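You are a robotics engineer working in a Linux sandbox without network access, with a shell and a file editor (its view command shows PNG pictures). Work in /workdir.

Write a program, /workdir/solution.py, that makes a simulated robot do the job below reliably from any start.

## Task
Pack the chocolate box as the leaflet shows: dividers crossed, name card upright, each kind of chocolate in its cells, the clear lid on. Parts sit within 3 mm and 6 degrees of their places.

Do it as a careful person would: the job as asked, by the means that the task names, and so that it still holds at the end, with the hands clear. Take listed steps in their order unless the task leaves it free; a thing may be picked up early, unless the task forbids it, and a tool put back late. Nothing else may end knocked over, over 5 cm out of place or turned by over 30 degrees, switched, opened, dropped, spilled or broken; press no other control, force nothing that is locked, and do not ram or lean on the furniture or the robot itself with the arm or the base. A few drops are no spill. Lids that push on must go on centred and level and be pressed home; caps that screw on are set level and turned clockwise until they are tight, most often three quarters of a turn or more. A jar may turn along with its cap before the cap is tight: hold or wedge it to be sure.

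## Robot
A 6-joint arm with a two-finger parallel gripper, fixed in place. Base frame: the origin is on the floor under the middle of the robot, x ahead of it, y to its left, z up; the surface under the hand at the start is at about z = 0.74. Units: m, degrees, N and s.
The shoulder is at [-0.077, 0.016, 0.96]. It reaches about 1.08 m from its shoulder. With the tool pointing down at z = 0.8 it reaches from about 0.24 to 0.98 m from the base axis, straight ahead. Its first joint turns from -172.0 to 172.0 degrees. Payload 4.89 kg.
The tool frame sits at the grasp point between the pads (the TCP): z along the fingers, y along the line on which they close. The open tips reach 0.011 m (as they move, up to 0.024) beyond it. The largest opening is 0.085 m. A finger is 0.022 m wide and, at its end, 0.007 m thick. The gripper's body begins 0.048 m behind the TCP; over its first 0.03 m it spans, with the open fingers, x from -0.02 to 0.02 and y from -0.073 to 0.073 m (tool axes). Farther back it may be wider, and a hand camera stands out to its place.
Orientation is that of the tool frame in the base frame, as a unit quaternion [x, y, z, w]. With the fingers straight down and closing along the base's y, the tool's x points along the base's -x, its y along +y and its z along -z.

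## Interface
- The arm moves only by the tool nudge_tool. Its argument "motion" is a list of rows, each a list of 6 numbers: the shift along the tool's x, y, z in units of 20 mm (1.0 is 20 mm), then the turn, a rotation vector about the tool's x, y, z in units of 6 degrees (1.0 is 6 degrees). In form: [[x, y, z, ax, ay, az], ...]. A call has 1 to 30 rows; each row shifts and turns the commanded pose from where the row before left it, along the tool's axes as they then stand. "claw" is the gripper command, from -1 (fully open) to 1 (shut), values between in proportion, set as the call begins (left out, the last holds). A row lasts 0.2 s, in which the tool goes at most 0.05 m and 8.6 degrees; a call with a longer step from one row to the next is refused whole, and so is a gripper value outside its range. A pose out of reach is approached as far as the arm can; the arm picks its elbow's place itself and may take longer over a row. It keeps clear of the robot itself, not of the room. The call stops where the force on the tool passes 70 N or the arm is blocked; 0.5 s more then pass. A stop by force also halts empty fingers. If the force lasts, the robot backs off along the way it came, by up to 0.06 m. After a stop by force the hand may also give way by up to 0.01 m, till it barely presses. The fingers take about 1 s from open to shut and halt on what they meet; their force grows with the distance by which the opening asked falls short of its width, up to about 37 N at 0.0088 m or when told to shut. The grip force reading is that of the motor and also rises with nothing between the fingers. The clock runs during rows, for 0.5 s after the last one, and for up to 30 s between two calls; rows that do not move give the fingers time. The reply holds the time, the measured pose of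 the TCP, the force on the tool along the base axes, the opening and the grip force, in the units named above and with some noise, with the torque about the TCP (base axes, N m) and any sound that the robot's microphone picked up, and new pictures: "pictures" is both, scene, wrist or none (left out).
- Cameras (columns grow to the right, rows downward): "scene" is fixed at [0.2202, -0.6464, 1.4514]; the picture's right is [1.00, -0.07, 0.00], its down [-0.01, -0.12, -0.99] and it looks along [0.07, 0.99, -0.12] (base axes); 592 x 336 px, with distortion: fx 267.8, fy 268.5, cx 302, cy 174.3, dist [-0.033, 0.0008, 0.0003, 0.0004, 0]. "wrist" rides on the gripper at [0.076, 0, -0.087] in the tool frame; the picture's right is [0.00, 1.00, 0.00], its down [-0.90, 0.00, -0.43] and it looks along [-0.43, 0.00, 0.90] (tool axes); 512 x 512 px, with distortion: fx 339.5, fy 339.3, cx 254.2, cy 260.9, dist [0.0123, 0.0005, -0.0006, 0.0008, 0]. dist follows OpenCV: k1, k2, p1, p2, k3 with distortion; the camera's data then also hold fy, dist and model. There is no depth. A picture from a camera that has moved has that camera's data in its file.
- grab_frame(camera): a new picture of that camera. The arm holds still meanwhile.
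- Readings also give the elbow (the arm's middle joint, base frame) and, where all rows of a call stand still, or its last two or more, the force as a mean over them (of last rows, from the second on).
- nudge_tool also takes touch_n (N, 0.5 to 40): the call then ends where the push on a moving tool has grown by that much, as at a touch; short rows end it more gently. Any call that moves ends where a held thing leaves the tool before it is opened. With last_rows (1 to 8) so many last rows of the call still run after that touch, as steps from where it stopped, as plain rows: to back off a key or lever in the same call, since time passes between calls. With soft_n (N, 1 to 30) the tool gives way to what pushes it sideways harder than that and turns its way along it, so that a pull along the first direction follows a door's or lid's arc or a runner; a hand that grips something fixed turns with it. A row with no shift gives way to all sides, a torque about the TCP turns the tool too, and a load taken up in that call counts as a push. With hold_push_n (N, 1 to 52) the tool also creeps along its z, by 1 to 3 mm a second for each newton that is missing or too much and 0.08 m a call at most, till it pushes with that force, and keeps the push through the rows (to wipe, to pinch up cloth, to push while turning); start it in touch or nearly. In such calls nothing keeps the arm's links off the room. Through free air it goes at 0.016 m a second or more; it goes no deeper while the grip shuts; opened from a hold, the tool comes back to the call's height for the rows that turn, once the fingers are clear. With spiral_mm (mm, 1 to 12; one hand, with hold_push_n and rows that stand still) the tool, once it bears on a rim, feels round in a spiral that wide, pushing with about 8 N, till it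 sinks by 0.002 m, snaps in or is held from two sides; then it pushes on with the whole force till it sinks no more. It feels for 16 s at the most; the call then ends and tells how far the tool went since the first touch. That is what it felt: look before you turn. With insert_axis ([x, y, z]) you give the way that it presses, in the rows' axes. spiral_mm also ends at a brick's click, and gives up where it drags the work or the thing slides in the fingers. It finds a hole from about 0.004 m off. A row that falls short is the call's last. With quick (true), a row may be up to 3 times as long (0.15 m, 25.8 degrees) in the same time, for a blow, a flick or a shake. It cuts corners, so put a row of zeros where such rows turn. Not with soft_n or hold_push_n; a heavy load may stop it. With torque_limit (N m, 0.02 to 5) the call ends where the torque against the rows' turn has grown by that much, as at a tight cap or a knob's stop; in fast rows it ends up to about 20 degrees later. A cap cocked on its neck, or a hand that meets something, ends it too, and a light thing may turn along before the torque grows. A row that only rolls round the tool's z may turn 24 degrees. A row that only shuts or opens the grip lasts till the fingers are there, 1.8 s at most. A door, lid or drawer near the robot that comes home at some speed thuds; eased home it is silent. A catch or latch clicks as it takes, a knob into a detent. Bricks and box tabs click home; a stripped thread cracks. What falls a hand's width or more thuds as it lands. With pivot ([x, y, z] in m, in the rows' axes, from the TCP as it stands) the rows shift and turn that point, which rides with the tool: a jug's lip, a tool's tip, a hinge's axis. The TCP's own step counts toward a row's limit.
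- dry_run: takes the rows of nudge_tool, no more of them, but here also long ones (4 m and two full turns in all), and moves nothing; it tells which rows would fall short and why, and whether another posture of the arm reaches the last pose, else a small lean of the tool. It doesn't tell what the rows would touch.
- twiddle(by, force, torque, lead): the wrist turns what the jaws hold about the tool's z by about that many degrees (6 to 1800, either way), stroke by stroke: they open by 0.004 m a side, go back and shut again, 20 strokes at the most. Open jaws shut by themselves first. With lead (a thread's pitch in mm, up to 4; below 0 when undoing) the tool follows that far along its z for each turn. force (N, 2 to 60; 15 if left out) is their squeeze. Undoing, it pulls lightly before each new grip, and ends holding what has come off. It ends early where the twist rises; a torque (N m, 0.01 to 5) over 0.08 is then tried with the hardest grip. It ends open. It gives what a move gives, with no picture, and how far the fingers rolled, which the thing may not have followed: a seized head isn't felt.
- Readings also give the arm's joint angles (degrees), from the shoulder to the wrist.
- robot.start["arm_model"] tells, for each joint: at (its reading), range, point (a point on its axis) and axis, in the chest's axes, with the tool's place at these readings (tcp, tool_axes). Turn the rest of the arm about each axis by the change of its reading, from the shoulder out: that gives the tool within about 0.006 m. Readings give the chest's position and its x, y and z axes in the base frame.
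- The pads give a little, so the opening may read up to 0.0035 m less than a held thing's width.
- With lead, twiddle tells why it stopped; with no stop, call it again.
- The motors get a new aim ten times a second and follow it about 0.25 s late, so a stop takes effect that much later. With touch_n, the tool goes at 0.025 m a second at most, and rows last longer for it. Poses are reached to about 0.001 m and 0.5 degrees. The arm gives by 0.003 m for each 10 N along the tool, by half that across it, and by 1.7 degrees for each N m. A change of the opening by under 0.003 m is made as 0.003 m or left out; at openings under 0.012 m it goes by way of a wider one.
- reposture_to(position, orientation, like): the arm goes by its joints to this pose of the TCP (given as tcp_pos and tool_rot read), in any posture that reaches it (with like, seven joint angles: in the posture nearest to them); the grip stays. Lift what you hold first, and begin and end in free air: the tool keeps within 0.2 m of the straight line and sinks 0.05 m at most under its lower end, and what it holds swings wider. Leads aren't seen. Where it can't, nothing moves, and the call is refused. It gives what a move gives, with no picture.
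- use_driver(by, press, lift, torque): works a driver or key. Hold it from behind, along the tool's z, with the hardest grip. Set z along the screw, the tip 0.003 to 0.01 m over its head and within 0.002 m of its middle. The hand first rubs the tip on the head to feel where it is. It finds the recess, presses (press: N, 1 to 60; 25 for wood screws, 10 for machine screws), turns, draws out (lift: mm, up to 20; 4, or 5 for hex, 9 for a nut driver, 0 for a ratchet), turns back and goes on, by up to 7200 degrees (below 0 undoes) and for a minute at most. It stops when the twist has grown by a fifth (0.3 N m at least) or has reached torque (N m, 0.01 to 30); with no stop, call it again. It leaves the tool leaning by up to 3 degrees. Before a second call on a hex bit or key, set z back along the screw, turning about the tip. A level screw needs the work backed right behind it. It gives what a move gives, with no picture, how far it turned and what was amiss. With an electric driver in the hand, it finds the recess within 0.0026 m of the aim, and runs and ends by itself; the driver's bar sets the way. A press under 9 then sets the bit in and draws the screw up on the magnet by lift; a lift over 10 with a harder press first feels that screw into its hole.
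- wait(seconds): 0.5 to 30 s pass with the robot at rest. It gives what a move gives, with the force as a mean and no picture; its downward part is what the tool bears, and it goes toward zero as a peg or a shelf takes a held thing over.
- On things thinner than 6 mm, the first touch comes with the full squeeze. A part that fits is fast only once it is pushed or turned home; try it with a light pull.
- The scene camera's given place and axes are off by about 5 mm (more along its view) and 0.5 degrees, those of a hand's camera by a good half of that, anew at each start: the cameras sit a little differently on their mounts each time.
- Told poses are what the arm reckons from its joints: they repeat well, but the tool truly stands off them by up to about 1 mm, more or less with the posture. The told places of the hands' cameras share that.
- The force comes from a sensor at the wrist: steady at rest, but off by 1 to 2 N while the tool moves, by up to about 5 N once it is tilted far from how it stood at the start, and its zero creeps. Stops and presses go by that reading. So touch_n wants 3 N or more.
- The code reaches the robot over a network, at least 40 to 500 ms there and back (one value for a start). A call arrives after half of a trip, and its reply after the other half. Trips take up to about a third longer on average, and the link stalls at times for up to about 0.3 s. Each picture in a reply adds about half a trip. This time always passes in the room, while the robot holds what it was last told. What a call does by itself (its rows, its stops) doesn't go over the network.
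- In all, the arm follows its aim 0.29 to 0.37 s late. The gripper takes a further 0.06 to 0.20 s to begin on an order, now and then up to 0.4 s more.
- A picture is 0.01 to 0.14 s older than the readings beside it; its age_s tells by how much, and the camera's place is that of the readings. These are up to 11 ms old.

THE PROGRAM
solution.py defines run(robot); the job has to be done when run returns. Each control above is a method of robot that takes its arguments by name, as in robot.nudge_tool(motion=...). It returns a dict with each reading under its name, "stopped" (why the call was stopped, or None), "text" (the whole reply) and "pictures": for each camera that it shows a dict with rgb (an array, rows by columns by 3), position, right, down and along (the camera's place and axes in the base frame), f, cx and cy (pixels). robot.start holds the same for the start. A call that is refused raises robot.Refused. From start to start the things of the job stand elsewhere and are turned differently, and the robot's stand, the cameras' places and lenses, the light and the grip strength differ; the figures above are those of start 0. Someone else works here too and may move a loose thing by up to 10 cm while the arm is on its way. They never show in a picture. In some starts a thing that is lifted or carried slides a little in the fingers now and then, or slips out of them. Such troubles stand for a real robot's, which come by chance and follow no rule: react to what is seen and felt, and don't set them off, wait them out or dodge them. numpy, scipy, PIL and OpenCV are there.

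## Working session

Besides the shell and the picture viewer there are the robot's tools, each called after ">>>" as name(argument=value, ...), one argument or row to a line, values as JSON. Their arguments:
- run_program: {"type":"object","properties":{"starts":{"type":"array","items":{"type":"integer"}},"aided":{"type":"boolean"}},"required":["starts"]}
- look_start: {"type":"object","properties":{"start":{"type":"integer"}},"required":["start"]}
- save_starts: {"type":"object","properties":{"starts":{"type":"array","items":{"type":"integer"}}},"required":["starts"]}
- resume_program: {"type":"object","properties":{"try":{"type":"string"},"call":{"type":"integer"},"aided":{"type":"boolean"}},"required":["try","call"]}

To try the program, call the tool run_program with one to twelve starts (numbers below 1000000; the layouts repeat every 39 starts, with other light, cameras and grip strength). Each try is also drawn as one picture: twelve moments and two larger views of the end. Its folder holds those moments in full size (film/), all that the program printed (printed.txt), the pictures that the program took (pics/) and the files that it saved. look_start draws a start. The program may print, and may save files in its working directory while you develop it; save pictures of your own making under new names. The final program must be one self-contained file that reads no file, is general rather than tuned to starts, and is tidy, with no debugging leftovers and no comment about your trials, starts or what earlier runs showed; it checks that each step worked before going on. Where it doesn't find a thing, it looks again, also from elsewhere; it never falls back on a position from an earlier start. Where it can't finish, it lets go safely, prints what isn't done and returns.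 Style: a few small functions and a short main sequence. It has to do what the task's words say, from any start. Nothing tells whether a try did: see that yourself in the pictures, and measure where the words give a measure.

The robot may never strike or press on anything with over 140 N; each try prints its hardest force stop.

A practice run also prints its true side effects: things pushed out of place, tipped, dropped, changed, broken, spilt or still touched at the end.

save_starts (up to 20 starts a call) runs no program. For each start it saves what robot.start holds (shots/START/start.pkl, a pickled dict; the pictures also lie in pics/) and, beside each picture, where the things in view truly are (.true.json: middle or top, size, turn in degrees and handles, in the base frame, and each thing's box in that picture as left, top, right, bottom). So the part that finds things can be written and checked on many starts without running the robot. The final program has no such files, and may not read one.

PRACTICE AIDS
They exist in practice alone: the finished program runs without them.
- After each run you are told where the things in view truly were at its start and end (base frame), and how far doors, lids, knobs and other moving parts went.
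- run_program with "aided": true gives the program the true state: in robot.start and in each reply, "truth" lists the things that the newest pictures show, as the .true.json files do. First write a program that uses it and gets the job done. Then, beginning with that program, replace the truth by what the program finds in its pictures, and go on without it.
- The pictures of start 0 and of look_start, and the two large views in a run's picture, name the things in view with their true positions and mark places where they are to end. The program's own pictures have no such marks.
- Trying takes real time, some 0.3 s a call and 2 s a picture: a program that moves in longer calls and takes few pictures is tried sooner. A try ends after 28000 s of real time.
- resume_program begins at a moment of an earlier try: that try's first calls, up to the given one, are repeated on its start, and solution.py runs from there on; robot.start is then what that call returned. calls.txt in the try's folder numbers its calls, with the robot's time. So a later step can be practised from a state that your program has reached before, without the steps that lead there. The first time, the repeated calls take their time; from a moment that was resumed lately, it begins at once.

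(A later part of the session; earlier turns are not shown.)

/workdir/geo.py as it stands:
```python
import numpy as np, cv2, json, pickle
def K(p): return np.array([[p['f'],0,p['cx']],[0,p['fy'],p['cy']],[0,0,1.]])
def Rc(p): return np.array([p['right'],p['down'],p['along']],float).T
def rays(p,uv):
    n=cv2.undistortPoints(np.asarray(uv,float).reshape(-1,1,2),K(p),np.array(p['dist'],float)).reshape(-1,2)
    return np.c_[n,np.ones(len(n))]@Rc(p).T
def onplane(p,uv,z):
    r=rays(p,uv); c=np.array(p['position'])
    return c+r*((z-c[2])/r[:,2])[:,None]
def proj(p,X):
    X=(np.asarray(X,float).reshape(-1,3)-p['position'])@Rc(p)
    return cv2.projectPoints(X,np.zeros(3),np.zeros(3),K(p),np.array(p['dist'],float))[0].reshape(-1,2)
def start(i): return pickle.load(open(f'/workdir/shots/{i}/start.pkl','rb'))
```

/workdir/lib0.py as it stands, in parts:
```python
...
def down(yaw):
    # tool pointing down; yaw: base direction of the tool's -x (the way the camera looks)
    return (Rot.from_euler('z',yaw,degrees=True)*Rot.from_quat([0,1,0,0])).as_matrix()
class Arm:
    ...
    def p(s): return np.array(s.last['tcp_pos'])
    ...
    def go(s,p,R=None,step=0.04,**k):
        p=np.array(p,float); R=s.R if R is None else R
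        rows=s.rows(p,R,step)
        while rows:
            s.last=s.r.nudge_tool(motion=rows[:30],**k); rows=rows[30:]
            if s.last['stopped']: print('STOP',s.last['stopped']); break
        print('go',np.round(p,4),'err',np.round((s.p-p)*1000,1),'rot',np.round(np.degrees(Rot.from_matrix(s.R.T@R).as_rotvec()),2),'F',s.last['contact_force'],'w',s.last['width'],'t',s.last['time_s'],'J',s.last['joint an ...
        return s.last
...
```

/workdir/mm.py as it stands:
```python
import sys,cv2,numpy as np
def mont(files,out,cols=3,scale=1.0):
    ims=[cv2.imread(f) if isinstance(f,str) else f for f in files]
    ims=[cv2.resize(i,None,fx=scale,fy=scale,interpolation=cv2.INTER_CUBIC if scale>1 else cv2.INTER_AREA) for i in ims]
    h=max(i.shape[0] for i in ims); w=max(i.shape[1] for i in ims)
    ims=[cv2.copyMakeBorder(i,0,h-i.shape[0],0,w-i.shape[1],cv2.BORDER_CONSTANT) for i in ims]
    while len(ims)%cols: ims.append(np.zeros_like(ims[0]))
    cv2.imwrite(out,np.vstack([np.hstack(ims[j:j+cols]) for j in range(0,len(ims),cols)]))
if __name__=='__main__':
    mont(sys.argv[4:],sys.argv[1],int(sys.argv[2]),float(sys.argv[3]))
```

```bash
cd /workdir; grep -v '^go' runs/005*/printed.txt
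```

```text
first err [-0.1  0.  -0.7] rot [-0.16  0.32  0.16] 3.2
zero err [ 0.1  0.  -0.4] rot [-0.24  0.24  0.32] 4.6
zero err [ 0.1  0.  -0.4] rot [-0.24  0.24  0.32] 6.1
wait err [ 0.1  0.  -0.4] rot [-0.24  0.24  0.32] 7.9
corr err [-0.1 -0.2 -0.4] rot [ 0.32 -0.32 -0.16] 9.0
corr err [ 0.1 -0.2  1. ] rot [-0.24  0.24 -0.16] 10.1
corr err [-0.2  0.3 -0.3] rot [ 0.32 -0.32 -0.16] 11.1
corr err [ 0.  -0.6 -0.3] rot [-0.16  0.16  0.32] 12.2
x+0.3 err [-0.1 -0.6 -0.4] rot [-0.16  0.16  0.32] 13.2
x+0.3 err [-0.1 -0.6 -0.4] rot [-0.16  0.16  0.32] 14.3
x+0.3 err [-0.1 -0.6 -0.3] rot [-0.16  0.16  0.32] 15.3
rz+.18 err [-0.1 -0.6 -0.3] rot [-0.16  0.16  0.32] 16.4
rz+.18 err [-0.1 -0.6 -0.3] rot [-0.16  0.16  0.32] 17.5
rz+.18 err [-0.1 -0.6 -0.3] rot [-0.16  0.16  0.81] 18.5
z20 err [ -0.3  -1.  -20.2] rot [-0.16  0.16  0.81] 21.4
z20touch err [ -0.3  -0.9 -39.9] rot [-0.16  0.16  0.81] 23.1
first err [ 0.2 -0.2 -0.1] rot [ 0.34  0.   -0.23] 26.4
zero err [ 0.2 -0.2  0. ] rot [ 0.23  0.   -0.34] 27.9
zero err [ 0.1 -0.2  0. ] rot [ 0.23  0.   -0.34] 29.3
wait err [ 0.2 -0.2  0. ] rot [ 0.23  0.   -0.34] 31.0
corr err [ 0.2 -0.3  0.1] rot [-0.34  0.    0.23] 32.5
corr err [0.1 0.7 0.1] rot [0.23 0.   0.23] 34.0
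corr err [ 0.  -0.4  0. ] rot [-0.34  0.   -0.34] 35.4
corr err [ 0.  -0.3  0. ] rot [0.23 0.   0.23] 36.9
x+0.3 err [-0.9 -0.2  0.1] rot [0.23 0.   0.23] 38.0
x+0.3 err [-0.8 -0.2  0.1] rot [0.23 0.   0.23] 39.1
x+0.3 err [-0.8 -0.2  0.1] rot [0.23 0.   0.23] 40.3
rz+.18 err [-0.8 -0.2  0.1] rot [0.23 0.   0.23] 41.4
rz+.18 err [-0.9 -0.2  0. ] rot [0.23 0.   0.23] 42.4
rz+.18 err [-0.9 -0.2  0. ] rot [0.23 0.   0.69] 43.5
z20 err [ -0.8   0.1 -20.3] rot [0.23 0.   0.69] 46.4
z20touch err [ -1.5  -0.3 -40.2] rot [0.23 0.   0.69] 48.0
first err [ 0.  -0.2  0. ] rot [ 0.08 -0.14 -0.2 ] 52.7
zero err [-0.2  0.1  0.1] rot [ 0.08 -0.14 -0.09] 54.2
zero err [-0.2  0.1  0.1] rot [ 0.08 -0.14 -0.09] 55.6
wait err [-0.2  0.1  0.1] rot [ 0.08 -0.14 -0.09] 57.4
corr err [-0.2  0.1  0.1] rot [ 0.08 -0.14 -0.09] 59.2
corr err [0.8 0.2 0.3] rot [-0.13  0.39  0.27] 61.1
corr err [-0.4 -0.1  0. ] rot [ 0.11 -0.03 -0.09] 63.0
corr err [-0.4 -0.1 -0.1] rot [ 0.11 -0.03 -0.09] 64.8
x+0.3 err [-0.4 -0.1 -0.1] rot [ 0.11 -0.03 -0.09] 65.9
x+0.3 err [ 0.7 -0.2  0. ] rot [ 0.11 -0.03 -0.09] 67.0
x+0.3 err [ 0.7 -0.2  0. ] rot [ 0.11 -0.03 -0.09] 68.1
rz+.18 err [ 0.7 -0.2  0. ] rot [ 0.11 -0.03 -0.09] 69.1
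rz+.18 err [ 0.6 -1.  -0.1] rot [ 0.08 -0.14  0.38] 70.3
rz+.18 err [ 0.6 -1.  -0.2] rot [ 0.08 -0.14  0.38] 71.4
z20 err [  0.8  -1.  -20.4] rot [ 0.08 -0.14  0.38] 74.3
z20touch err [  0.8  -1.2 -40.2] rot [ 0.08 -0.14  0.38] 75.9
touch -1 (0.0851, 0.1) [0.3    0.4197 0.7716] [1.2, 0.1, 1.8] stopped in row 5: the force on the tool changed by as much as was asked; the commanded pose now lies on the row's line, as far along as the tool got
touch 0 (0.0423, 0.0) [0.3004 0.4205 0.7727] [0.8, -0.3, 1.5] stopped in row 3: the force on the tool changed by as much as was asked; the commanded pose now lies on the row's line, as far along as the tool got
touch 0.2 (0.0345, 0.1) [0.3001 0.4198 0.763 ] [0.4, 0.1, 0.5] stopped in row 14: the force on the tool changed by as much as was asked; the commanded pose now lies on the row's line, as far along as the tool got
touch 0.4 (0.0255, 0.0) [0.3005 0.4205 0.7639] [0.6, -0.3, 0.0] stopped in row 12: the force on the tool changed by as much as was asked; the commanded pose now lies on the row's line, as far along as the tool got
touch 0.6 (0.0163, 0.0) [0.3007 0.4199 0.7641] [0.6, -0.2, 0.8] stopped in row 14: the force on the tool changed by as much as was asked; the commanded pose now lies on the row's line, as far along as the tool got
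touch 1 (0.0, 22.7) [0.2997 0.4198 0.7638] [0.7, -0.7, 0.2] stopped in row 12: the force on the tool changed by as much as was asked; the commanded pose now lies on the row's line, as far along as the tool got
```

```bash
cd /workdir; cat lib0.py > solution.py; cat >> solution.py <<'E'
def run(robot):
    a=Arm(robot)
    Z=[0]*6
    log=[]
    def step(tag,d,w,n=1):
        R=a.R
        row=[float(v) for v in list(R.T@np.array(d)/20/n)+list(R.T@np.array(w)/6/n)]
        a.last=robot.nudge_tool(motion=[row]*n)
        log.append((tag,d,w,a.last['tcp_pos'],a.last['tool_rot'],a.last['joint angles']))
    a.go([0.4,0.5,0.9],down(60))
    for i in range(16): step('x',[0.2,0,0],[0,0,0])
    for i in range(16): step('-x',[-0.2,0,0],[0,0,0])
    for i in range(12): step('y',[0,0.3,0],[0,0,0])
    for i in range(8): step('X',[5.3,0,0],[0,0,0])
    for i in range(8): step('Xn',[-5.3,0,0],[0,0,0],5)
    for i in range(8): step('Z',[0,0,-5.3],[0,0,0])
    for i in range(12): step('rz',[0,0,0],[0,0,0.15])
    for i in range(12): step('-rz',[0,0,0],[0,0,-0.15])
    for i in range(8): step('RZ',[0,0,0],[0,0,3.15])
    for i in range(8): step('rx',[0,0,0],[0.15,0,0])
    pickle.dump(log,open('log.pkl','wb'))
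E
```

```text
(no output)
```

>>> run_program(
  starts=[30],
)

```text
start 30: the program ran to its end; ended at 125 s after 109 calls; force stops 0; side effects: none; picture: runs/006_start30/film.png
truly, at the start (base frame, m): chocolate box middle [0.42, 0.604, 0.751], turned 0.0 degrees; long divider middle [0.195, 0.425, 0.756], turned -4.0 degrees; long divider middle [0.197, 0.457, 0.756], turned -4.0 degrees; short divider middle [0.199, 0.489, 0.756], turned -4.0 degrees; short divider middle [0.201, 0.52, 0.756], turned -4.0 degrees; short divider middle [0.203, 0.552, 0.756], turned -4.0 degrees; name card middle [0.205, 0.584, 0.764], turned -4.0 degrees; dark chocolate middle [0.676, 0.461, 0.754], turned -55.0 degrees; dark chocolate middle [0.429, 0.402, 0.754], turned -14.0 degrees; dark chocolate middle [0.577, 0.404, 0.754], turned 89.0 degrees; dark chocolate middle [0.83, 0.501, 0.754], turned 9.0 degrees; milk chocolate middle [0.282, 0.673, 0.751], turned 108.0 degrees; milk chocolate middle [0.489, 0.488, 0.751], turned 85.0 degrees; milk chocolate middle [0.736, 0.616, 0.761], turned -89.0 degrees; milk chocolate middle [0.78, 0.734, 0.751], turned 147.0 degrees; pink chocolate middle [0.347, 0.462, 0.752], turned 130.0 degrees
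truly, at the end (base frame, m): chocolate box middle [0.42, 0.604, 0.751], turned 0.0 degrees; long divider middle [0.195, 0.425, 0.756], turned -4.0 degrees; long divider middle [0.197, 0.457, 0.756], turned -4.0 degrees; short divider middle [0.199, 0.489, 0.756], turned -4.0 degrees; short divider middle [0.201, 0.52, 0.756], turned -4.0 degrees; short divider middle [0.203, 0.552, 0.756], turned -4.0 degrees; name card middle [0.205, 0.584, 0.764], turned -4.0 degrees; dark chocolate middle [0.676, 0.461, 0.754], turned -55.0 degrees; dark chocolate middle [0.429, 0.402, 0.754], turned -14.0 degrees; dark chocolate middle [0.577, 0.404, 0.754], turned 89.0 degrees; dark chocolate middle [0.83, 0.501, 0.754], turned 9.0 degrees; milk chocolate middle [0.282, 0.673, 0.751], turned 108.0 degrees; milk chocolate middle [0.489, 0.488, 0.751], turned 85.0 degrees; milk chocolate middle [0.736, 0.616, 0.761], turned -89.0 degrees; milk chocolate middle [0.78, 0.734, 0.751], turned 147.0 degrees; pink chocolate middle [0.347, 0.462, 0.752], turned 130.0 degrees
go [0.4 0.5 0.9] err [-0.2  0.4  0.3] rot [-0.1  -0.06 -0.1 ] F [0.4, 0.2, 0.6] w 0.0851 t 2.4 J [43.1, 22.1, 0.0, 100.5, 122.5, 90.1, -16.8]
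```

```bash
cd /workdir; python3 - <<'E'
import pickle,glob,numpy as np
from lib0 import *
L=pickle.load(open(glob.glob('runs/006*/log.pkl')[0],'rb'))
import itertools
for tag,g in itertools.groupby(L,key=lambda l:l[0]):
    g=list(g)
    P=np.array([l[3] for l in g])*1000-[400,500,900]
    W=np.array([np.degrees(Rot.from_matrix(Rot.from_quat(l[4]).as_matrix()@down(60).T).as_rotvec()) for l in g])
    print(tag)
    for k in range(3):
        if np.ptp(P[:,k])>0.15: print('  p',k,' '.join(f'{v:.1f}' for v in P[:,k]))
    for k in range(3):
        if np.ptp(W[:,k])>0.15: print('  w',k,' '.join(f'{v:.2f}' for v in W[:,k]))
E
```

```text
x
  p 0 -0.3 -0.3 0.6 0.6 0.6 0.6 0.6 1.6 1.6 1.6 1.6 2.6 2.6 2.6 2.6 2.6
  p 1 -0.1 -0.1 -0.5 -0.4 -0.4 -0.4 -0.4 -0.4 -0.4 -0.4 -0.4 -0.2 -0.2 -0.2 -0.2 -0.2
-x
  p 0 2.6 2.6 2.6 2.6 2.6 1.5 1.6 1.6 1.6 0.7 0.7 0.7 0.7 0.7 -0.5 -0.5
  p 1 -0.2 -0.2 -0.2 -0.2 -0.2 -0.4 -0.4 -0.4 -0.4 -0.3 -0.4 -0.4 -0.4 -0.4 -0.3 -0.3
  p 2 0.0 0.0 0.0 0.0 0.0 -0.2 -0.2 -0.2 -0.2 0.2 0.2 0.2 0.2 0.2 -0.1 -0.1
y
  p 0 -0.3 -0.2 -0.2 -0.3 -0.2 -0.2 -0.5 -0.4 -0.4 -0.5 -0.5 -0.1
  p 1 0.8 0.8 0.8 1.7 1.7 1.7 2.9 2.9 2.9 3.7 3.7 4.8
  p 2 0.2 0.2 0.2 0.0 0.0 0.0 0.1 0.1 0.1 0.1 0.1 0.0
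X
  p 0 5.0 10.0 15.8 20.4 25.8 31.1 37.2 42.2
  p 1 4.6 4.3 4.3 4.0 4.9 4.6 4.6 4.5
  p 2 -0.3 -0.2 -0.2 0.1 0.4 -0.2 0.2 0.1
Xn
  p 0 37.1 31.6 26.4 21.6 16.1 11.1 6.0 0.8
  p 1 4.7 4.9 5.1 5.2 5.2 5.3 5.8 5.6
  p 2 0.2 0.1 0.2 0.2 0.0 0.0 0.2 0.3
Z
  p 0 0.8 0.8 0.8 0.9 0.6 0.7 0.6 0.7
  p 1 5.7 5.6 5.7 5.7 5.6 4.9 4.9 5.2
  p 2 -5.0 -10.0 -16.0 -21.1 -26.4 -31.6 -37.2 -42.1
rz
  w 2 0.26 0.26 0.26 0.26 0.77 0.77 0.77 1.34 1.34 1.34 1.85 1.85
-rz
  w 2 1.85 1.85 1.34 1.34 1.34 0.83 0.83 0.83 0.26 0.26 0.26 0.26
RZ
  p 0 0.6 0.6 0.5 0.5 1.4 1.3 1.3 1.3
  p 1 5.2 5.2 5.2 5.2 4.8 4.9 4.8 4.8
  p 2 -42.0 -42.0 -42.0 -42.0 -41.8 -41.8 -41.8 -41.8
  w 2 3.09 6.43 9.32 12.59 15.62 18.80 21.89 25.06
rx
  p 0 1.3 1.4 1.3 1.3 1.5 1.3 1.3 1.3
  p 1 4.8 4.8 4.8 4.8 4.6 4.7 4.7 4.7
  w 0 -0.22 0.42 0.36 0.36 0.83 0.83 0.83 0.83
  w 1 0.14 -0.03 0.07 0.07 -0.05 -0.05 -0.05 -0.05
```

```bash
cd /workdir; python3 - <<'E'
from geo import *
from scipy.spatial.transform import Rotation as Rot
for i in list(range(0,39,3)):
    s=start(i); p=s['pictures']['wrist']; R=Rot.from_quat(s['tool_rot']).as_matrix()
    print(i,np.round(R.T@(p['position']-s['tcp_pos']),4),np.round(R.T@p['along'],3),np.round(R.T@p['right'],3),p['f'],p['fy'],p['cx'],p['cy'],p['dist'],s['width'])
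import pickle
from mm import mont
ims=[pickle.load(open(f'runs/005_start30/v{i:02d}.pkl','rb'))['pictures']['wrist']['rgb'][::-1,::-1,::-1].copy() for i in (8,10,12,14)]
ims+=[pickle.load(open(f'runs/005_start30/f{c}.pkl','rb'))['pictures']['wrist']['rgb'][::-1,::-1,::-1].copy() for c in (0.2,0.6)]
mont(ims,'tmp/a.png',3,1)
E
```

```text
0 [ 0.0766  0.0004 -0.0872] [-0.43  -0.001  0.903] [-0.     1.     0.001] 339.5 339.3 254.2 260.9 [ 0.0123  0.0005 -0.0006  0.0008  0.    ] 0.0853
3 [ 0.076   0.0005 -0.0871] [-0.429  0.     0.903] [-0.001  1.    -0.001] 339.5 339.3 254.2 260.9 [ 0.0123  0.0005 -0.0006  0.0008  0.    ] 0.0852
6 [ 0.076  -0.0004 -0.0875] [-0.431  0.001  0.902] [-0.     1.    -0.001] 339.5 339.3 254.2 260.9 [ 0.0123  0.0005 -0.0006  0.0008  0.    ] 0.0852
9 [ 0.0766 -0.0004 -0.0872] [-0.431  0.001  0.902] [ 0.002  1.    -0.   ] 339.5 339.3 254.2 260.9 [ 0.0123  0.0005 -0.0006  0.0008  0.    ] 0.0853
12 [ 0.0765  0.     -0.0874] [-0.43  -0.002  0.903] [-0.002  1.     0.002] 339.5 339.3 254.2 260.9 [ 0.0123  0.0005 -0.0006  0.0008  0.    ] 0.0853
15 [ 0.0759  0.0001 -0.0873] [-0.43  -0.001  0.903] [0.    1.    0.001] 339.5 339.3 254.2 260.9 [ 0.0123  0.0005 -0.0006  0.0008  0.    ] 0.0851
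18 [ 0.0763 -0.0003 -0.0873] [-0.429 -0.002  0.903] [-0.001  1.     0.002] 339.5 339.3 254.2 260.9 [ 0.0123  0.0005 -0.0006  0.0008  0.    ] 0.0851
21 [ 0.0765 -0.0003 -0.087 ] [-0.43   0.001  0.903] [ 0.     1.    -0.001] 339.5 339.3 254.2 260.9 [ 0.0123  0.0005 -0.0006  0.0008  0.    ] 0.0853
24 [ 0.0767 -0.0002 -0.0874] [-0.43   0.001  0.903] [ 0.     1.    -0.001] 339.5 339.3 254.2 260.9 [ 0.0123  0.0005 -0.0006  0.0008  0.    ] 0.0851
27 [ 0.0765  0.0003 -0.0871] [-0.43   0.001  0.903] [ 0.     1.    -0.001] 339.5 339.3 254.2 260.9 [ 0.0123  0.0005 -0.0006  0.0008  0.    ] 0.0853
30 [ 0.0767  0.0002 -0.0871] [-0.43   0.     0.903] [-0.     1.    -0.001] 339.5 339.3 254.2 260.9 [ 0.0123  0.0005 -0.0006  0.0008  0.    ] 0.0851
33 [ 0.0761  0.0005 -0.087 ] [-0.431  0.001  0.902] [-0.001  1.    -0.002] 339.5 339.3 254.2 260.9 [ 0.0123  0.0005 -0.0006  0.0008  0.    ] 0.0852
36 [ 0.0762  0.0006 -0.0875] [-0.429  0.001  0.903] [ 0.002  1.    -0.   ] 339.5 339.3 254.2 260.9 [ 0.0123  0.0005 -0.0006  0.0008  0.    ] 0.0852
```

View /workdir/tmp/a.png

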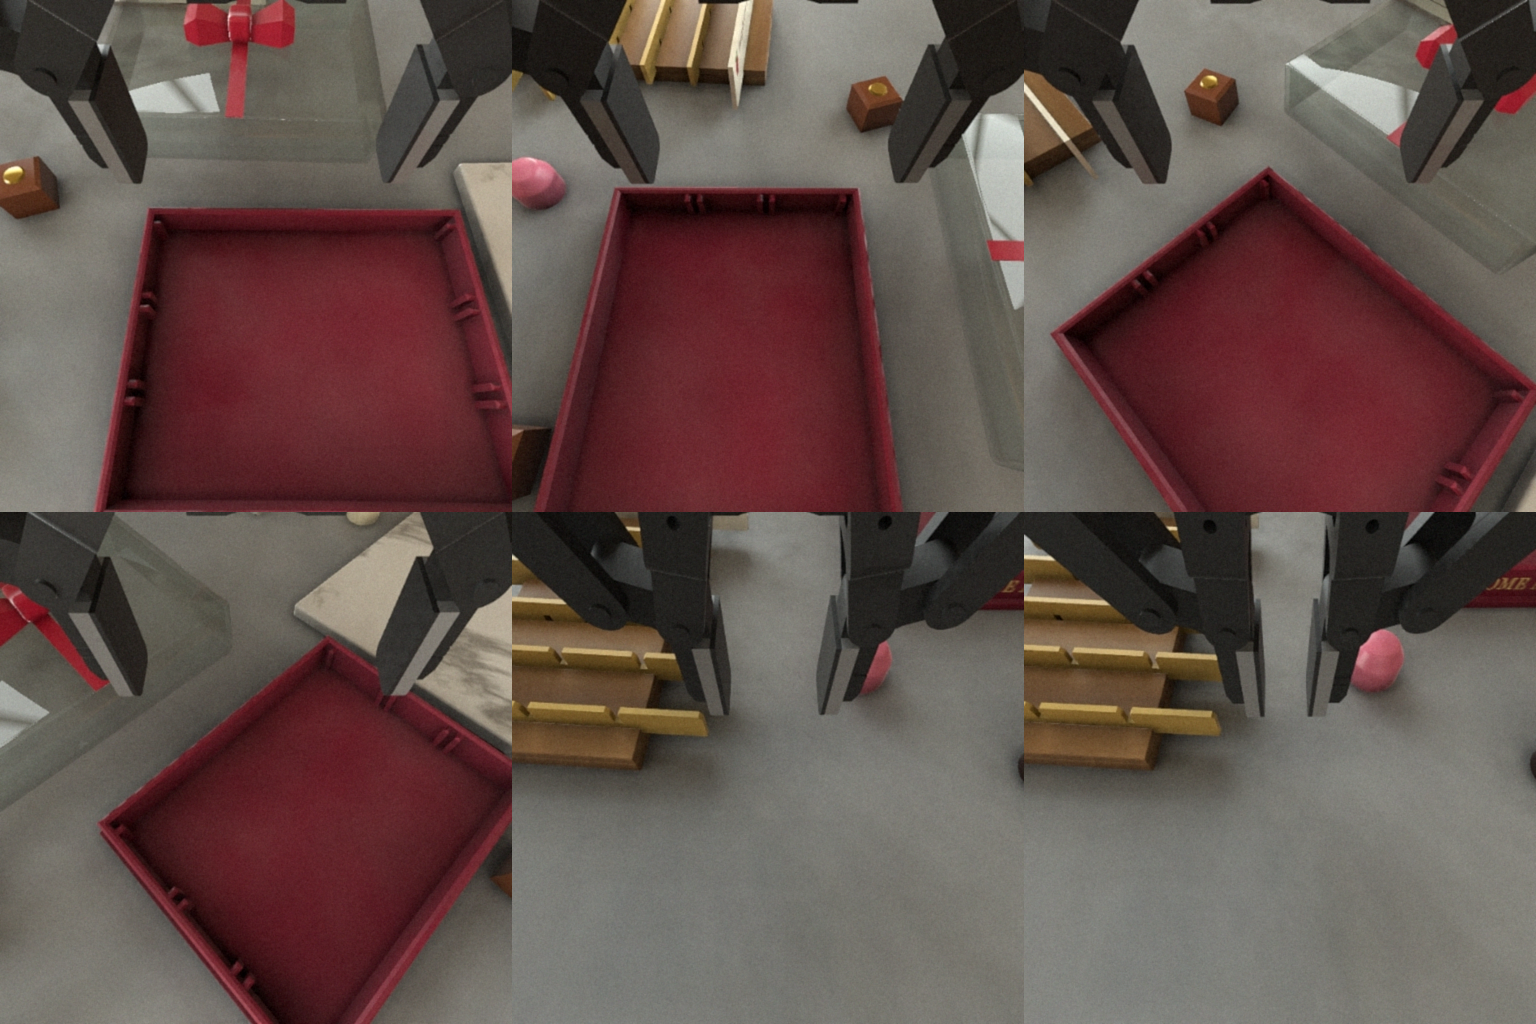

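```bash
cd /workdir; cat > vis.py <<'E'
import numpy as np, cv2, pickle
from scipy.spatial.transform import Rotation as Rot
from scipy.optimize import least_squares
from scipy.ndimage import map_coordinates
def frame(p=(0,0,0),rv=(0,0,0)):
    T=np.eye(4); T[:3,:3]=cv2.Rodrigues(np.array(rv,float))[0]; T[:3,3]=p; return T
def flat(x,y,yaw,z=0.74): return frame((x,y,z),(0,0,yaw))
def put(T,P): return np.asarray(P)@T[:3,:3].T+T[:3,3]
inv=np.linalg.inv
class View:
    def __init__(s,reply,camera='wrist'):
        p=reply['pictures'][camera]; s.p=p
        s.rgb=p['rgb'].astype(np.float32)
        s.told=np.eye(4); s.told[:3,:3]=Rot.from_matrix(np.array([p['right'],p['down'],p['along']]).T).as_matrix(); s.told[:3,3]=p['position']
        s.tool=np.eye(4); s.tool[:3,:3]=Rot.from_quat(reply['tool_rot']).as_matrix(); s.tool[:3,3]=reply['tcp_pos']
        s.K=np.array([[p['f'],0,p['cx']],[0,p['fy'],p['cy']],[0,0,1.]]); s.dist=np.array(p['dist'],float)
        s.mount=np.eye(4); s.width=reply['width']
    def px(s,P,mount=None):
        X=put(inv(s.told@(s.mount if mount is None else mount)),P)
        z=np.maximum(X[...,2],1e-3); x,y=X[...,0]/z,X[...,1]/z; r=np.minimum(x*x+y*y,3); k1,k2,p1,p2,_=s.dist
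        g=1+k1*r+k2*r*r
        return np.stack([(x*g+2*p1*x*y+p2*(r+2*x*x))*s.K[0,0]+s.K[0,2],(y*g+2*p2*x*y+p1*(r+2*y*y))*s.K[1,1]+s.K[1,2]],-1)
    def ray(s,uv):
        n=cv2.undistortPoints(np.asarray(uv,float).reshape(-1,1,2),s.K,s.dist).reshape(-1,2)
        C=s.told@s.mount
        return C[:3,3],np.c_[n,np.ones(len(n))]@C[:3,:3].T
    def on(s,uv,z):
        c,r=s.ray(uv); return c+r*((z-c[2])/r[:,2])[:,None]
    def sample(s,uv):
        return cv2.remap(s.rgb,uv[...,0].astype(np.float32),uv[...,1].astype(np.float32),cv2.INTER_CUBIC,borderMode=cv2.BORDER_REPLICATE)
def block(*levels):
    return np.array([[sx*a,sy*b,z] for a,b,z in levels for sx in(-1,1) for sy in(-1,1)],float)
def outline(v,pieces,T,step=4):
    hulls=[];out=[]
    for P in pieces:
        uv=v.px(put(T,P)).astype(np.float32); i=cv2.convexHull(uv,returnPoints=False)[:,0]; hulls.append((P[i],uv[i]))
    for k,(P,uv) in enumerate(hulls):
        for a,b,ua,ub in zip(P,np.roll(P,-1,0),uv,np.roll(uv,-1,0)):
            L=np.linalg.norm(ub-ua); n=int(min(L,800)/step)
            if n<1: continue
            t=(np.arange(n)+.5)/n; X=a+t[:,None]*(b-a); u=v.px(put(T,X)); N=np.array([ub[1]-ua[1],ua[0]-ub[0]])/L
            for x,q in zip(X,u):
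                if all(cv2.pointPolygonTest(h[1],tuple(map(float,q+N*0.3)),False)<0 for j,h in enumerate(hulls) if j!=k): out.append((*x,*N))
    o=np.array(out); return o[:,:3],o[:,3:]
def red(c): return (c[...,0]-c[...,1])/(c[...,0]+c[...,1]+15)
def edges(v,X,N,score,reach,floor=0.1):
    uv=v.px(X); t=np.arange(-reach-3,reach+3.01,0.5)
    C=v.sample(uv[:,None]+t[None,:,None]*N[:,None]); S=score(C)
    d=S[:,:-6]-S[:,6:]; d=d[:,3:-3]; k=d.argmax(1)+6; ok=d.max(1)>floor
    i=np.arange(len(X))[:,None]; W=C[i,k[:,None]+np.arange(-5,6)]
    a,b=W[:,:2].mean(1),W[:,-2:].mean(1); e=a-b
    al=np.clip(((W-b[:,None])*e[:,None]).sum(2)/((e*e).sum(1)[:,None]+1e-6),-.2,1.2)
    off=t[k]+(al.sum(1)-5.5)*0.5
    q=uv+off[:,None]*N; h,w=v.rgb.shape[:2]
    ok&=(q>4).all(1)&(q[:,0]<w-5)&(q[:,1]<h-5)
    return q,ok
def draw(v,P,col=(0,255,0),im=None,s=1):
    if im is None: im=cv2.resize(v.p['rgb'][:,:,::-1].copy(),None,fx=s,fy=s,interpolation=cv2.INTER_CUBIC)
    for u in P: cv2.circle(im,(int((u[0]+.5)*s),int((u[1]+.5)*s)),1 if s>1 else 0,col,-1)
    return im
def load(f): return View(pickle.load(open(f,'rb')))
E
cat > cal1.py <<'E'
from vis import *
import sys
def model(m): 
    return [block((m[0],m[1],0),(m[0],m[1],m[2])),block((m[3],m[4],0),(m[3],m[4],m[5]))]
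def run(V,x0,free):
    x=np.array(list(x0)+[0]*6+[88.5,72.5,3,85.5,69.5,22.5],float)
    sc=np.array([1,1,1]+[1e-3]*3+[np.pi/180]*3+[1e-3]*6)
    for it,reach in enumerate((14,10,6,4,3,3)):
        p=x*sc; T=flat(*p[:3]); M=frame(p[3:6],p[6:9]); D=[]
        for v in V:
            v.mount=M
            for k,P in enumerate(model(p[9:])):
                pass
            X,N=outline(v,model(p[9:]),T); q,ok=edges(v,put(T,X),N,red,reach,0.15)
            fl=X[:,2]<p[11]+1e-6
            m=p[9:]
            isfl=(np.abs(np.abs(X[:,0])-m[0])<1e-7)|(np.abs(np.abs(X[:,1])-m[1])<1e-7)
            U=np.where(isfl[:,None],X/m[:3],X/m[3:])
            D.append((v,U[ok],isfl[ok],N[ok],q[ok]))
        fr=[i for i in free if it>1 or i<9]
        def res(y,each=False):
            z=x.copy(); z[fr]=y; p=z*sc; T=flat(*p[:3]); M=frame(p[3:6],p[6:9]); m=p[9:]
            r=[((v.px(put(T,np.where(f[:,None],U*m[:3],U*m[3:])),M)-q)*N).sum(1) for v,U,f,N,q in D]
            return r if each else np.concatenate(r)
        s=least_squares(res,x[fr],loss='cauchy',f_scale=max(0.4,reach/6),x_scale='jac'); x[fr]=s.x
    print(np.round(x[:3]*[1000,1000,57.3],2),'mount',np.round(x[3:9],2),'model',np.round(x[9:],2))
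    print('  med',[round(float(np.median(np.abs(r))),2) for r in res(s.x,True)],[len(d[1]) for d in D])
    for v,U,f,N,q in D:
        p=x*sc; m=p[9:];M=frame(p[3:6],p[6:9])
        s2=least_squares(lambda y:((v.px(put(flat(*y),np.where(f[:,None],U*m[:3],U*m[3:])),M)-q)*N).sum(1),p[:3],loss='cauchy',f_scale=.4,x_scale='jac')
        print(np.round((s2.x-p[:3])*[1000,1000,57.3],2),end=' ')
    print()
    return x
if __name__=='__main__':
    V=[load(f'runs/005_start30/v{i:02d}.pkl') for i in range(7,19)]
    for v in V[:5]: print(np.round((inv(v.tool)@v.told)[:3,3]*1000,2),end=' ')
    print()
    run(V,(0.443,0.583,0),list(range(9)))
    run(V,(0.443,0.583,0),list(range(9))+[11,12,13,14])
    run(V,(0.443,0.583,0),list(range(15)))
    V=[load(f'runs/004_start27/v{i:02d}.pkl') for i in (9,10,11,12,13,14,15,17,18)]
    run(V,(0.344,0.566,np.pi),list(range(9))+[11,12,13,14])
E
python3 cal1.py
```

```text
Traceback (most recent call last):
  File "/workdir/cal1.py", line 35, in <module>
    V=[load(f'runs/005_start30/v{i:02d}.pkl') for i in range(7,19)]
       ~~~~^^^^^^^^^^^^^^^^^^^^^^^^^^^^^^^^^^
  File "/workdir/vis.py", line 61, in load
    def load(f): return View(pickle.load(open(f,'rb')))
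                        ~~~~^^^^^^^^^^^^^^^^^^^^^^^^^^^
  File "/workdir/vis.py", line 15, in __init__
    s.tool=np.eye(4); s.tool[:3,:3]=Rot.from_quat(reply['tool_rot']).as_matrix(); s.tool[:3,3]=reply['tcp_pos']
                                                  ~~~~~^^^^^^^^^^^^
KeyError: 'tool_rot'
```

```bash
cd /workdir; python3 - <<'E'
import pickle
r=pickle.load(open('runs/005_start30/v07.pkl','rb'))
print({k:(v if k not in('pictures','truth') else 1) for k,v in r.items()}); print([t['name'] for t in r['truth']])
E
sed -i "s/^        s.tool=np.eye(4); s.tool.*$/        pass/; s/; s.width=reply\['width'\]//" vis.py; sed -i '/inv(v.tool)/d' cal1.py; python3 cal1.py
```

```text
{'stopped': None, 'text': 'taken', 'taken': '', 'truth': 1, 'pictures': 1}
['chocolate box', 'long divider', 'long divider', 'short divider', 'short divider', 'short divider', 'name card', 'dark chocolate', 'dark chocolate', 'dark chocolate', 'dark chocolate', 'milk chocolate', 'milk chocolate', 'milk chocolate', 'milk chocolate', 'pink chocolate']

[444.81 585.48   4.1 ] mount [-2.2  -3.31 -6.89  0.08  1.93 -3.91] model [88.5 72.5  3.  85.5 69.5 22.5]
  med [0.62, 0.48, 0.45, 0.41, 0.53, 0.37, 1.16, 0.47, 0.38, 0.92, 0.38, 0.88] [271, 204, 193, 237, 217, 253, 234, 214, 238, 273, 238, 279]
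[ 0.24 -0.86  0.08] [ 0.15  0.21 -0.2 ] [0.18 0.15 0.01] [-0.47 -0.1   0.01] [-0.17  0.24 -0.02] [-0.32  0.01 -0.04] [-0.34  0.59  0.02] [ 0.38  0.07 -0.05] [-1.26 -0.11  0.04] [ 0.54 -0.2  -0.11] [0.17 0.3  0.15] [0.21 0.5  0.09] 
[443.49 584.3    1.2 ] mount [ 0.35 -2.06 -8.4   0.06  0.69 -1.22] model [88.5  72.5  10.28 84.03 68.04 27.52]
  med [0.25, 0.32, 0.26, 0.48, 0.31, 0.22, 0.29, 0.32, 0.17, 0.2, 0.25, 0.26] [273, 204, 194, 237, 204, 254, 216, 249, 241, 276, 241, 286]
[0.15 0.03 0.01] [ 0.08  0.1  -0.14] [0.11 0.01 0.02] [ 0.04  0.21 -0.02] [ 0.09  0.18 -0.01] [-0.1  -0.02  0.01] [-0.09  0.34 -0.06] [-0.17 -0.08 -0.07] [-0.05 -0.07  0.01] [-0.05  0.03 -0.04] [ 0.16 -0.18  0.07] [ 0.11 -0.1   0.03] 
[443.95 584.78   2.34] mount [-0.6  -1.91 -9.04  0.03  1.16 -2.26] model [88.63 72.38 11.41 84.08 68.09 28.08]
  med [0.26, 0.33, 0.26, 0.42, 0.26, 0.23, 0.29, 0.25, 0.2, 0.18, 0.22, 0.22] [273, 204, 198, 238, 188, 254, 226, 249, 241, 276, 241, 286]
[ 0.11 -0.04  0.  ] [ 0.04  0.08 -0.16] [0.04 0.03 0.03] [-0.02  0.19 -0.  ] [ 0.03  0.13 -0.02] [-0.13 -0.04  0.  ] [-0.02  0.28 -0.07] [-0.09 -0.1  -0.07] [ 0.01 -0.09 -0.  ] [ 0.    0.04 -0.05] [ 0.08 -0.08  0.06] [0.06 0.01 0.02] 
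[344.28 566.7  179.82] mount [-1.91 -2.39  1.67  0.09  0.23 -0.23] model [88.5  72.5   5.3  83.67 67.61 22.73]
  med [0.2, 0.2, 0.22, 0.27, 0.76, 0.21, 0.19, 0.16, 0.26] [219, 156, 225, 27, 31, 78, 84, 102, 226]
[-0.1  -0.04  0.04] [ 0.12  0.12 -0.16] [ 0.01 -0.02  0.04] [ 0.24 -0.41  0.11] [1.28 2.47 0.37] [ 0.13  0.15 -0.15] [-0.01  0.05 -0.03] [-0.03  0.03  0.05] [-0.04  0.    0.03] 
```

```bash
cd /workdir; sed -i 's/\[88.5,72.5,3,85.5,69.5,22.5\]/[88.5,72.5,5.3,83.7,67.7,22.7]/; s/(14,10,6,4,3,3)/(14,10,6,4,3,3,3,3,3)/; s/return r if each else np.concatenate(r)/return r if each else np.concatenate(r+[z[3:6]\/3*.5,z[6:9]\/.35*.5])/' cal1.py
cat > t1.py <<'E'
from cal1 import *
from mm import mont
V=[load(f'runs/005_start30/v{i:02d}.pkl') for i in range(7,19)]
x=run(V,(0.443,0.583,0),list(range(9)))
x2=run(V,(0.443,0.583,0),list(range(9))+[11,12,13,14])
W=[load(f'runs/004_start27/v{i:02d}.pkl') for i in (9,10,11,12,13,14,15,17,18)]
y=run(W,(0.344,0.566,np.pi),list(range(9)))
def ortho(v,T,z,x0,x1,y0,y1,res=0.1,gain=2.2):
    X,Y=np.meshgrid(np.arange(x0,x1,res),np.arange(y1,y0,-res))
    uv=v.px(put(T,np.stack([X,Y,X*0+z],-1)/1000))
    im=np.clip(v.sample(uv)[...,::-1]*gain,0,255).astype(np.uint8).copy()
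    for yy in range(int(np.ceil(y0/5))*5,int(y1),5):
        cv2.line(im,(0,int((y1-yy)/res)),(8,int((y1-yy)/res)),(0,255,0),1); cv2.putText(im,str(yy),(10,int((y1-yy)/res)+4),0,0.35,(0,255,0))
    for xx in range(int(np.ceil(x0/5))*5,int(x1),5):
        cv2.line(im,(int((xx-x0)/res),0),(int((xx-x0)/res),8),(0,255,0),1); cv2.putText(im,str(xx),(int((xx-x0)/res)-8,20),0,0.35,(0,255,0))
    return im
if __name__=='__main__':
  T=flat(*y[:3]); T2=flat(*x[:3])
  mont([ortho(W[0],T,20,65,92,-75,75,0.125),ortho(W[1],T,20,65,92,-75,75,0.125),ortho(W[2],T,20,65,92,-75,75,0.125),ortho(W[2],T,20,-92,-65,-75,75,0.125),ortho(V[3],T2,20,-92,-65,-75,75,0.125),ortho(V[9],T2,20,65,92,-75,75,0.125),ortho(V[1],T2,20,65,92,-75,75,0.125)],'tmp/a.png',7)
E
python3 t1.py
```

```text
[4.4306e+02 5.8382e+02 2.0000e-02] mount [ 1.37 -4.32 -3.5   0.07  0.2  -0.15] model [88.5 72.5  5.3 83.7 67.7 22.7]
  med [0.27, 0.29, 0.22, 0.45, 0.47, 0.32, 0.4, 0.44, 0.2, 0.22, 0.24, 0.29] [273, 204, 194, 237, 217, 254, 235, 249, 241, 276, 240, 286]
[ 0.12  0.12 -0.  ] [ 0.01  0.09 -0.15] [ 0.04 -0.06  0.01] [ 0.13  0.2  -0.02] [ 0.2   0.24 -0.04] [-0.06 -0.1   0.03] [-0.04  0.47 -0.08] [-0.12 -0.21 -0.06] [-0.03 -0.14  0.  ] [-0.04  0.07 -0.02] [ 0.14 -0.16  0.06] [ 0.03 -0.07  0.02] 
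[ 4.4304e+02  5.8378e+02 -7.0000e-02] mount [ 1.51 -1.89 -8.68  0.06  0.14 -0.08] model [88.5  72.5  10.58 84.03 68.05 27.84]
  med [0.25, 0.32, 0.26, 0.5, 0.31, 0.22, 0.29, 0.31, 0.16, 0.21, 0.25, 0.25] [273, 204, 194, 238, 205, 254, 217, 249, 241, 276, 241, 286]
[0.15 0.03 0.01] [ 0.09  0.1  -0.14] [0.08 0.01 0.02] [ 0.06  0.23 -0.01] [ 0.11  0.16 -0.01] [-0.11 -0.03  0.  ] [-0.09  0.34 -0.06] [-0.16 -0.08 -0.07] [-0.05 -0.06  0.01] [-0.05  0.02 -0.05] [ 0.17 -0.17  0.06] [ 0.1  -0.1   0.02] 
[344.27 566.69 179.81] mount [-1.89 -2.44  1.58  0.07  0.23 -0.23] model [88.5 72.5  5.3 83.7 67.7 22.7]
  med [0.17, 0.18, 0.22, 0.38, 0.8, 0.25, 0.17, 0.16, 0.25] [218, 156, 226, 27, 30, 77, 84, 102, 226]
[-0.11 -0.01  0.03] [ 0.12  0.09 -0.15] [ 0.01 -0.    0.02] [ 0.36 -0.3   0.13] [1.42 2.34 0.4 ] [ 0.24  0.08 -0.18] [-0.05  0.02 -0.03] [-0.09  0.    0.04] [-0.03 -0.01  0.03] 
```

View /workdir/tmp/a.png

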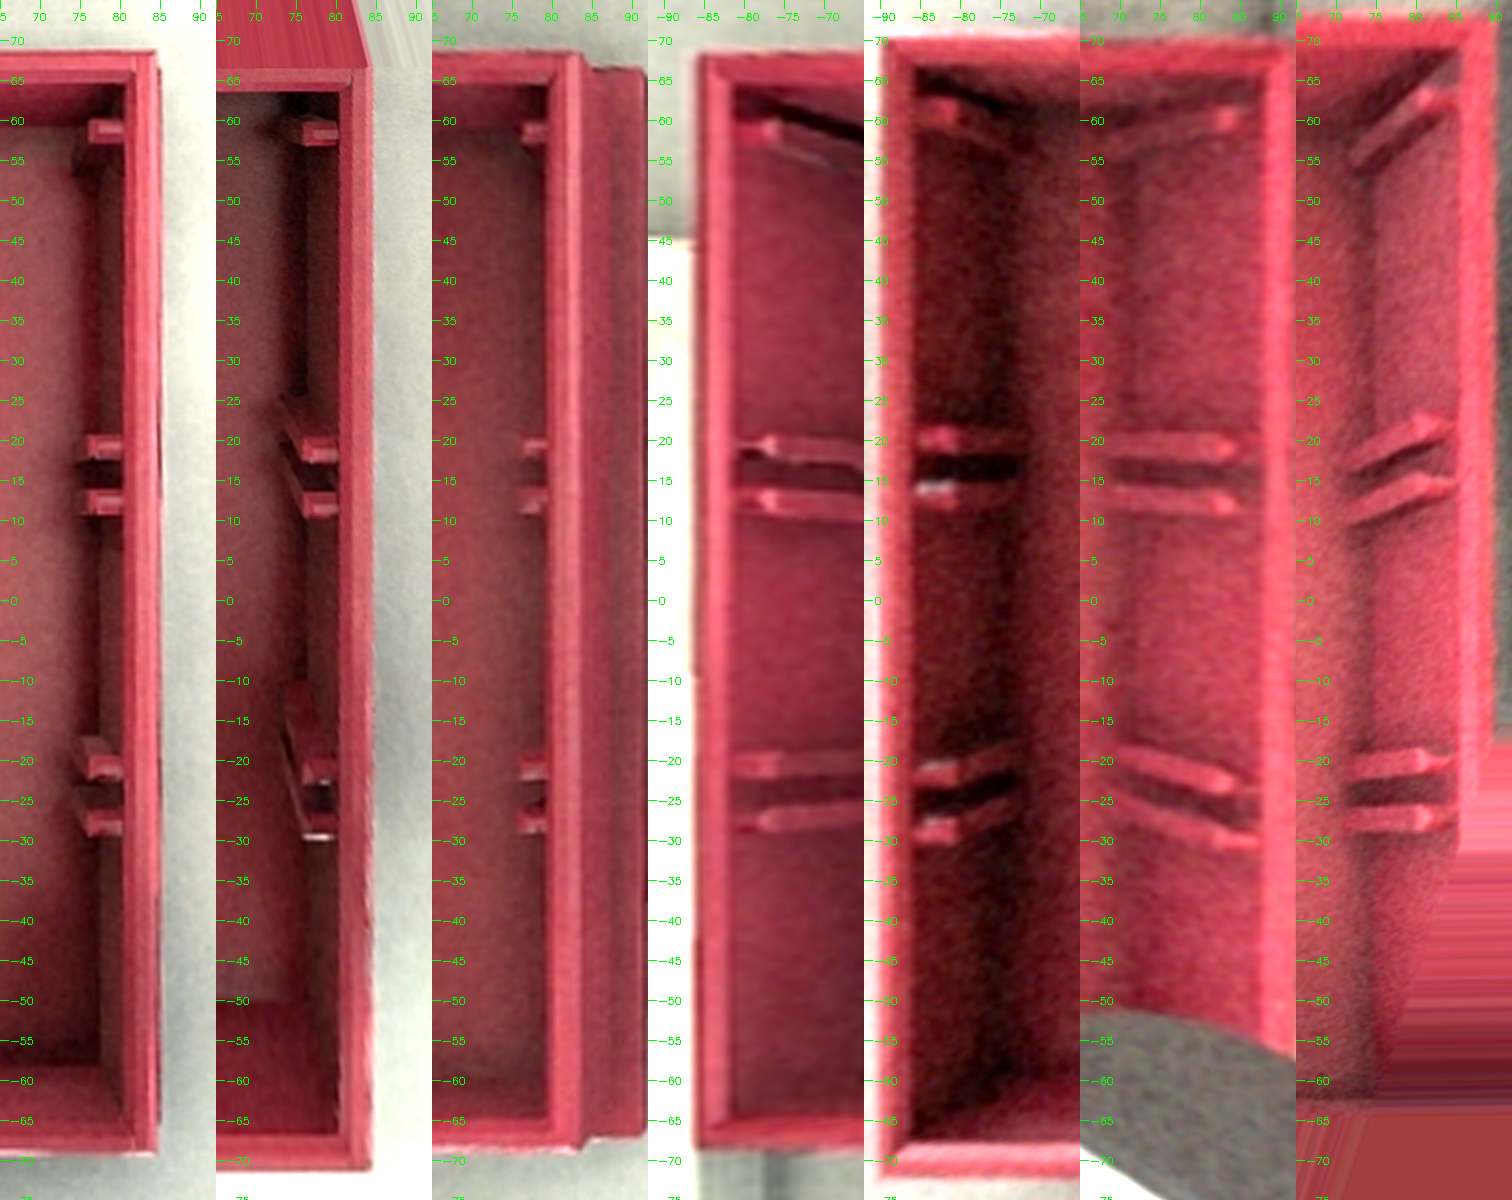

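```bash
cd /workdir; python3 - <<'E'
import json,numpy as np
from geo import *
for i in range(39):
    T={}
    for c in ('scene','wrist'):
        for t in json.load(open(f'shots/{i}/pics/000_{c}.true.json'))['things']: T[(t['name'],tuple(t['centre']))]=t
    r=lambda t:np.hypot(t['centre'][0]-.06,t['centre'][1]); b=lambda t:np.degrees(np.arctan2(t['centre'][1],t['centre'][0]-.06))
    ch=[t for t in T.values() if t['name'].endswith('chocolate')]
    box=[t for t in T.values() if 'box' in t['name']][0]; rk=[t for t in T.values() if 'card' in t['name'] or 'divider' in t['name']]
    s=start(i)
    print(i,'box %.2f %3.0f'%(r(box),b(box)),'rack %.2f-%.2f %3.0f'%(min(map(r,rk)),max(map(r,rk)),max(map(b,rk))),'choc r',np.round(sorted(map(r,ch)),2)[[0,-3,-2,-1]],'b %3.0f %3.0f'%(min(map(b,ch)),max(map(b,ch))),'tcp b %3.0f'%b({'centre':s['tcp_pos']}),'tilts',set(t['tilt'] for t in T.values()))
print(s['arm_model'],s['chest position'])
E
```

```text
0 box 0.73  63 rack 0.70-0.86  80 choc r [0.52 0.88 0.92 1.  ] b  36  60 tcp b  99 tilts {0}
1 box 0.66  20 rack 0.80-0.93  37 choc r [0.55 0.79 0.8  0.84] b -15  25 tcp b  11 tilts {0, 27}
2 box 0.67  66 rack 0.53-0.69  85 choc r [0.53 0.93 0.97 0.99] b  38  61 tcp b  57 tilts {0}
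3 box 0.62  56 rack 0.59-0.71  84 choc r [0.37 0.66 0.76 0.77] b  15  69 tcp b  45 tilts {0, 90}
4 box 0.65   3 rack 0.64-0.72  29 choc r [0.43 0.75 0.81 0.88] b -30  13 tcp b  47 tilts {0, 91}
5 box 0.67  61 rack 0.51-0.65  84 choc r [0.55 0.91 0.93 1.04] b  33  56 tcp b  25 tilts {0}
6 box 0.66  66 rack 0.59-0.75  90 choc r [0.55 0.92 0.94 0.95] b  40  56 tcp b  76 tilts {0, 90}
7 box 0.71  60 rack 0.54-0.69  80 choc r [0.59 0.85 0.89 0.91] b  36  56 tcp b  22 tilts {0}
8 box 0.63  71 rack 0.57-0.73  89 choc r [0.45 0.83 0.89 0.96] b  41  64 tcp b  82 tilts {0}
9 box 0.65  66 rack 0.46-0.60  90 choc r [0.45 0.76 0.8  0.89] b  38  78 tcp b  78 tilts {0}
10 box 0.54  58 rack 0.52-0.66  88 choc r [0.56 0.87 0.92 0.95] b  36  77 tcp b  53 tilts {0}
11 box 0.64  70 rack 0.50-0.64  96 choc r [0.56 0.82 0.84 0.9 ] b  38  66 tcp b  30 tilts {0}
12 box 0.70  69 rack 0.52-0.66  93 choc r [0.54 0.87 0.9  0.98] b  35  63 tcp b  82 tilts {0, 90}
13 box 0.69  72 rack 0.57-0.70  96 choc r [0.61 0.87 0.92 0.98] b  46  63 tcp b  39 tilts {0}
14 box 0.75   3 rack 0.73-0.89  18 choc r [0.58 0.89 0.93 0.97] b -33   7 tcp b -30 tilts {0}
15 box 0.67  70 rack 0.59-0.74  90 choc r [0.57 0.83 0.93 1.02] b  39  59 tcp b  20 tilts {0}
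16 box 0.70  68 rack 0.51-0.67  87 choc r [0.59 0.87 0.92 0.94] b  41  67 tcp b  88 tilts {0}
17 box 0.58  49 rack 0.65-0.78  70 choc r [0.59 0.82 0.89 0.93] b  14  39 tcp b  33 tilts {0, 26}
18 box 0.71  68 rack 0.63-0.77  92 choc r [0.62 0.92 0.95 0.95] b  41  57 tcp b  71 tilts {0}
19 box 0.73  64 rack 0.48-0.61  82 choc r [0.55 0.94 0.99 1.03] b  43  61 tcp b 103 tilts {0, 90}
20 box 0.56  26 rack 0.64-0.80  52 choc r [0.62 0.89 0.92 1.  ] b   0  35 tcp b  72 tilts {0, 91, 30}
21 box 0.74  72 rack 0.70-0.86  89 choc r [0.61 0.92 0.94 1.01] b  44  62 tcp b  37 tilts {0}
22 box 0.56  73 rack 0.54-0.70  96 choc r [0.61 0.91 0.94 0.97] b  44  81 tcp b  62 tilts {0}
23 box 0.71  70 rack 0.59-0.73  90 choc r [0.57 0.96 0.99 1.01] b  42  63 tcp b  77 tilts {0, 90}
24 box 0.70  60 rack 0.54-0.70  79 choc r [0.53 0.86 0.88 1.02] b  34  57 tcp b  77 tilts {0, 91}
25 box 0.70  46 rack 0.65-0.81  66 choc r [0.53 0.87 0.87 0.88] b  19  57 tcp b  81 tilts {0}
26 box 0.70  59 rack 0.64-0.79  82 choc r [0.52 0.89 0.9  0.91] b  35  71 tcp b  59 tilts {0}
27 box 0.62  68 rack 0.44-0.60  89 choc r [0.48 0.93 0.94 0.99] b  38  69 tcp b  44 tilts {0}
28 box 0.71  59 rack 0.50-0.66  75 choc r [0.54 0.92 0.99 1.03] b  37  57 tcp b  37 tilts {0, 24}
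29 box 0.65  66 rack 0.47-0.62  85 choc r [0.53 0.88 0.94 0.94] b  37  61 tcp b  66 tilts {0}
30 box 0.70  59 rack 0.45-0.60  76 choc r [0.54 0.91 0.92 1.03] b  33  72 tcp b  47 tilts {0}
31 box 0.71  59 rack 0.60-0.75  79 choc r [0.54 0.76 0.97 0.98] b  28  52 tcp b  19 tilts {0}
32 box 0.64  70 rack 0.46-0.62  91 choc r [0.52 0.84 0.87 0.93] b  39  68 tcp b  74 tilts {0}
33 box 0.67  67 rack 0.55-0.69  90 choc r [0.5  0.88 0.89 0.94] b  36  71 tcp b  28 tilts {0, 25, 91}
34 box 0.72   2 rack 0.79-0.90  24 choc r [0.6  0.85 0.92 0.93] b -30  11 tcp b   1 tilts {0}
35 box 0.72  57 rack 0.53-0.69  76 choc r [0.52 0.9  0.95 1.01] b  36  53 tcp b  13 tilts {0}
36 box 0.70  59 rack 0.47-0.61  74 choc r [0.56 0.94 0.97 1.  ] b  34  61 tcp b  34 tilts {0}
37 box 0.66  67 rack 0.53-0.68  92 choc r [0.48 0.71 0.8  0.93] b  30  68 tcp b  79 tilts {0}
38 box 0.68  63 rack 0.55-0.71  84 choc r [0.48 0.82 0.88 0.94] b  38  74 tcp b  74 tilts {0}
{'at': [56.93, -6.77, 0.0, 105.6, 98.79, 90.02, 56.97], 'range': [[-170.0, 170.0], [-95.0, 112.0], [0.0, 0.0], [2.0, 164.0], [-66.0, 273.0], [-170.0, 170.0], [-175.0, 175.0]], 'point': [[0.06, 0.0, 0.0], [-0.0556, 0.0753, 0.0], [-0.0556, 0.0753, 0.0], [0.0268, -0.0382, 0.422], [0.2382, 0.2864, 0.3619], [0.1318, 0.3557, 0.3619], [0.1863, 0.4395, 0.2618]], 'axis': [[0.0, 0.0, 1.0], [-0.838, 0.5457, 0.0], [0.0, 0.0, 0.0], [-0.838, 0.5457, 0.0], [0.838, -0.5457, 0.0], [-0.5457, -0.838, 0.0008], [-0.0001, -0.0008, -1.0]], 'slides': [False, False, False, False, False, False, False], 'tcp': [0.1863, 0.4393, 0.1197], 'tool_axes': [[-1.0, 0.0007, 0.0001], [0.0007, 1.0, -0.0008], [-0.0001, -0.0008, -1.0]]} [-0.0, 0.0001, 0.96]
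```

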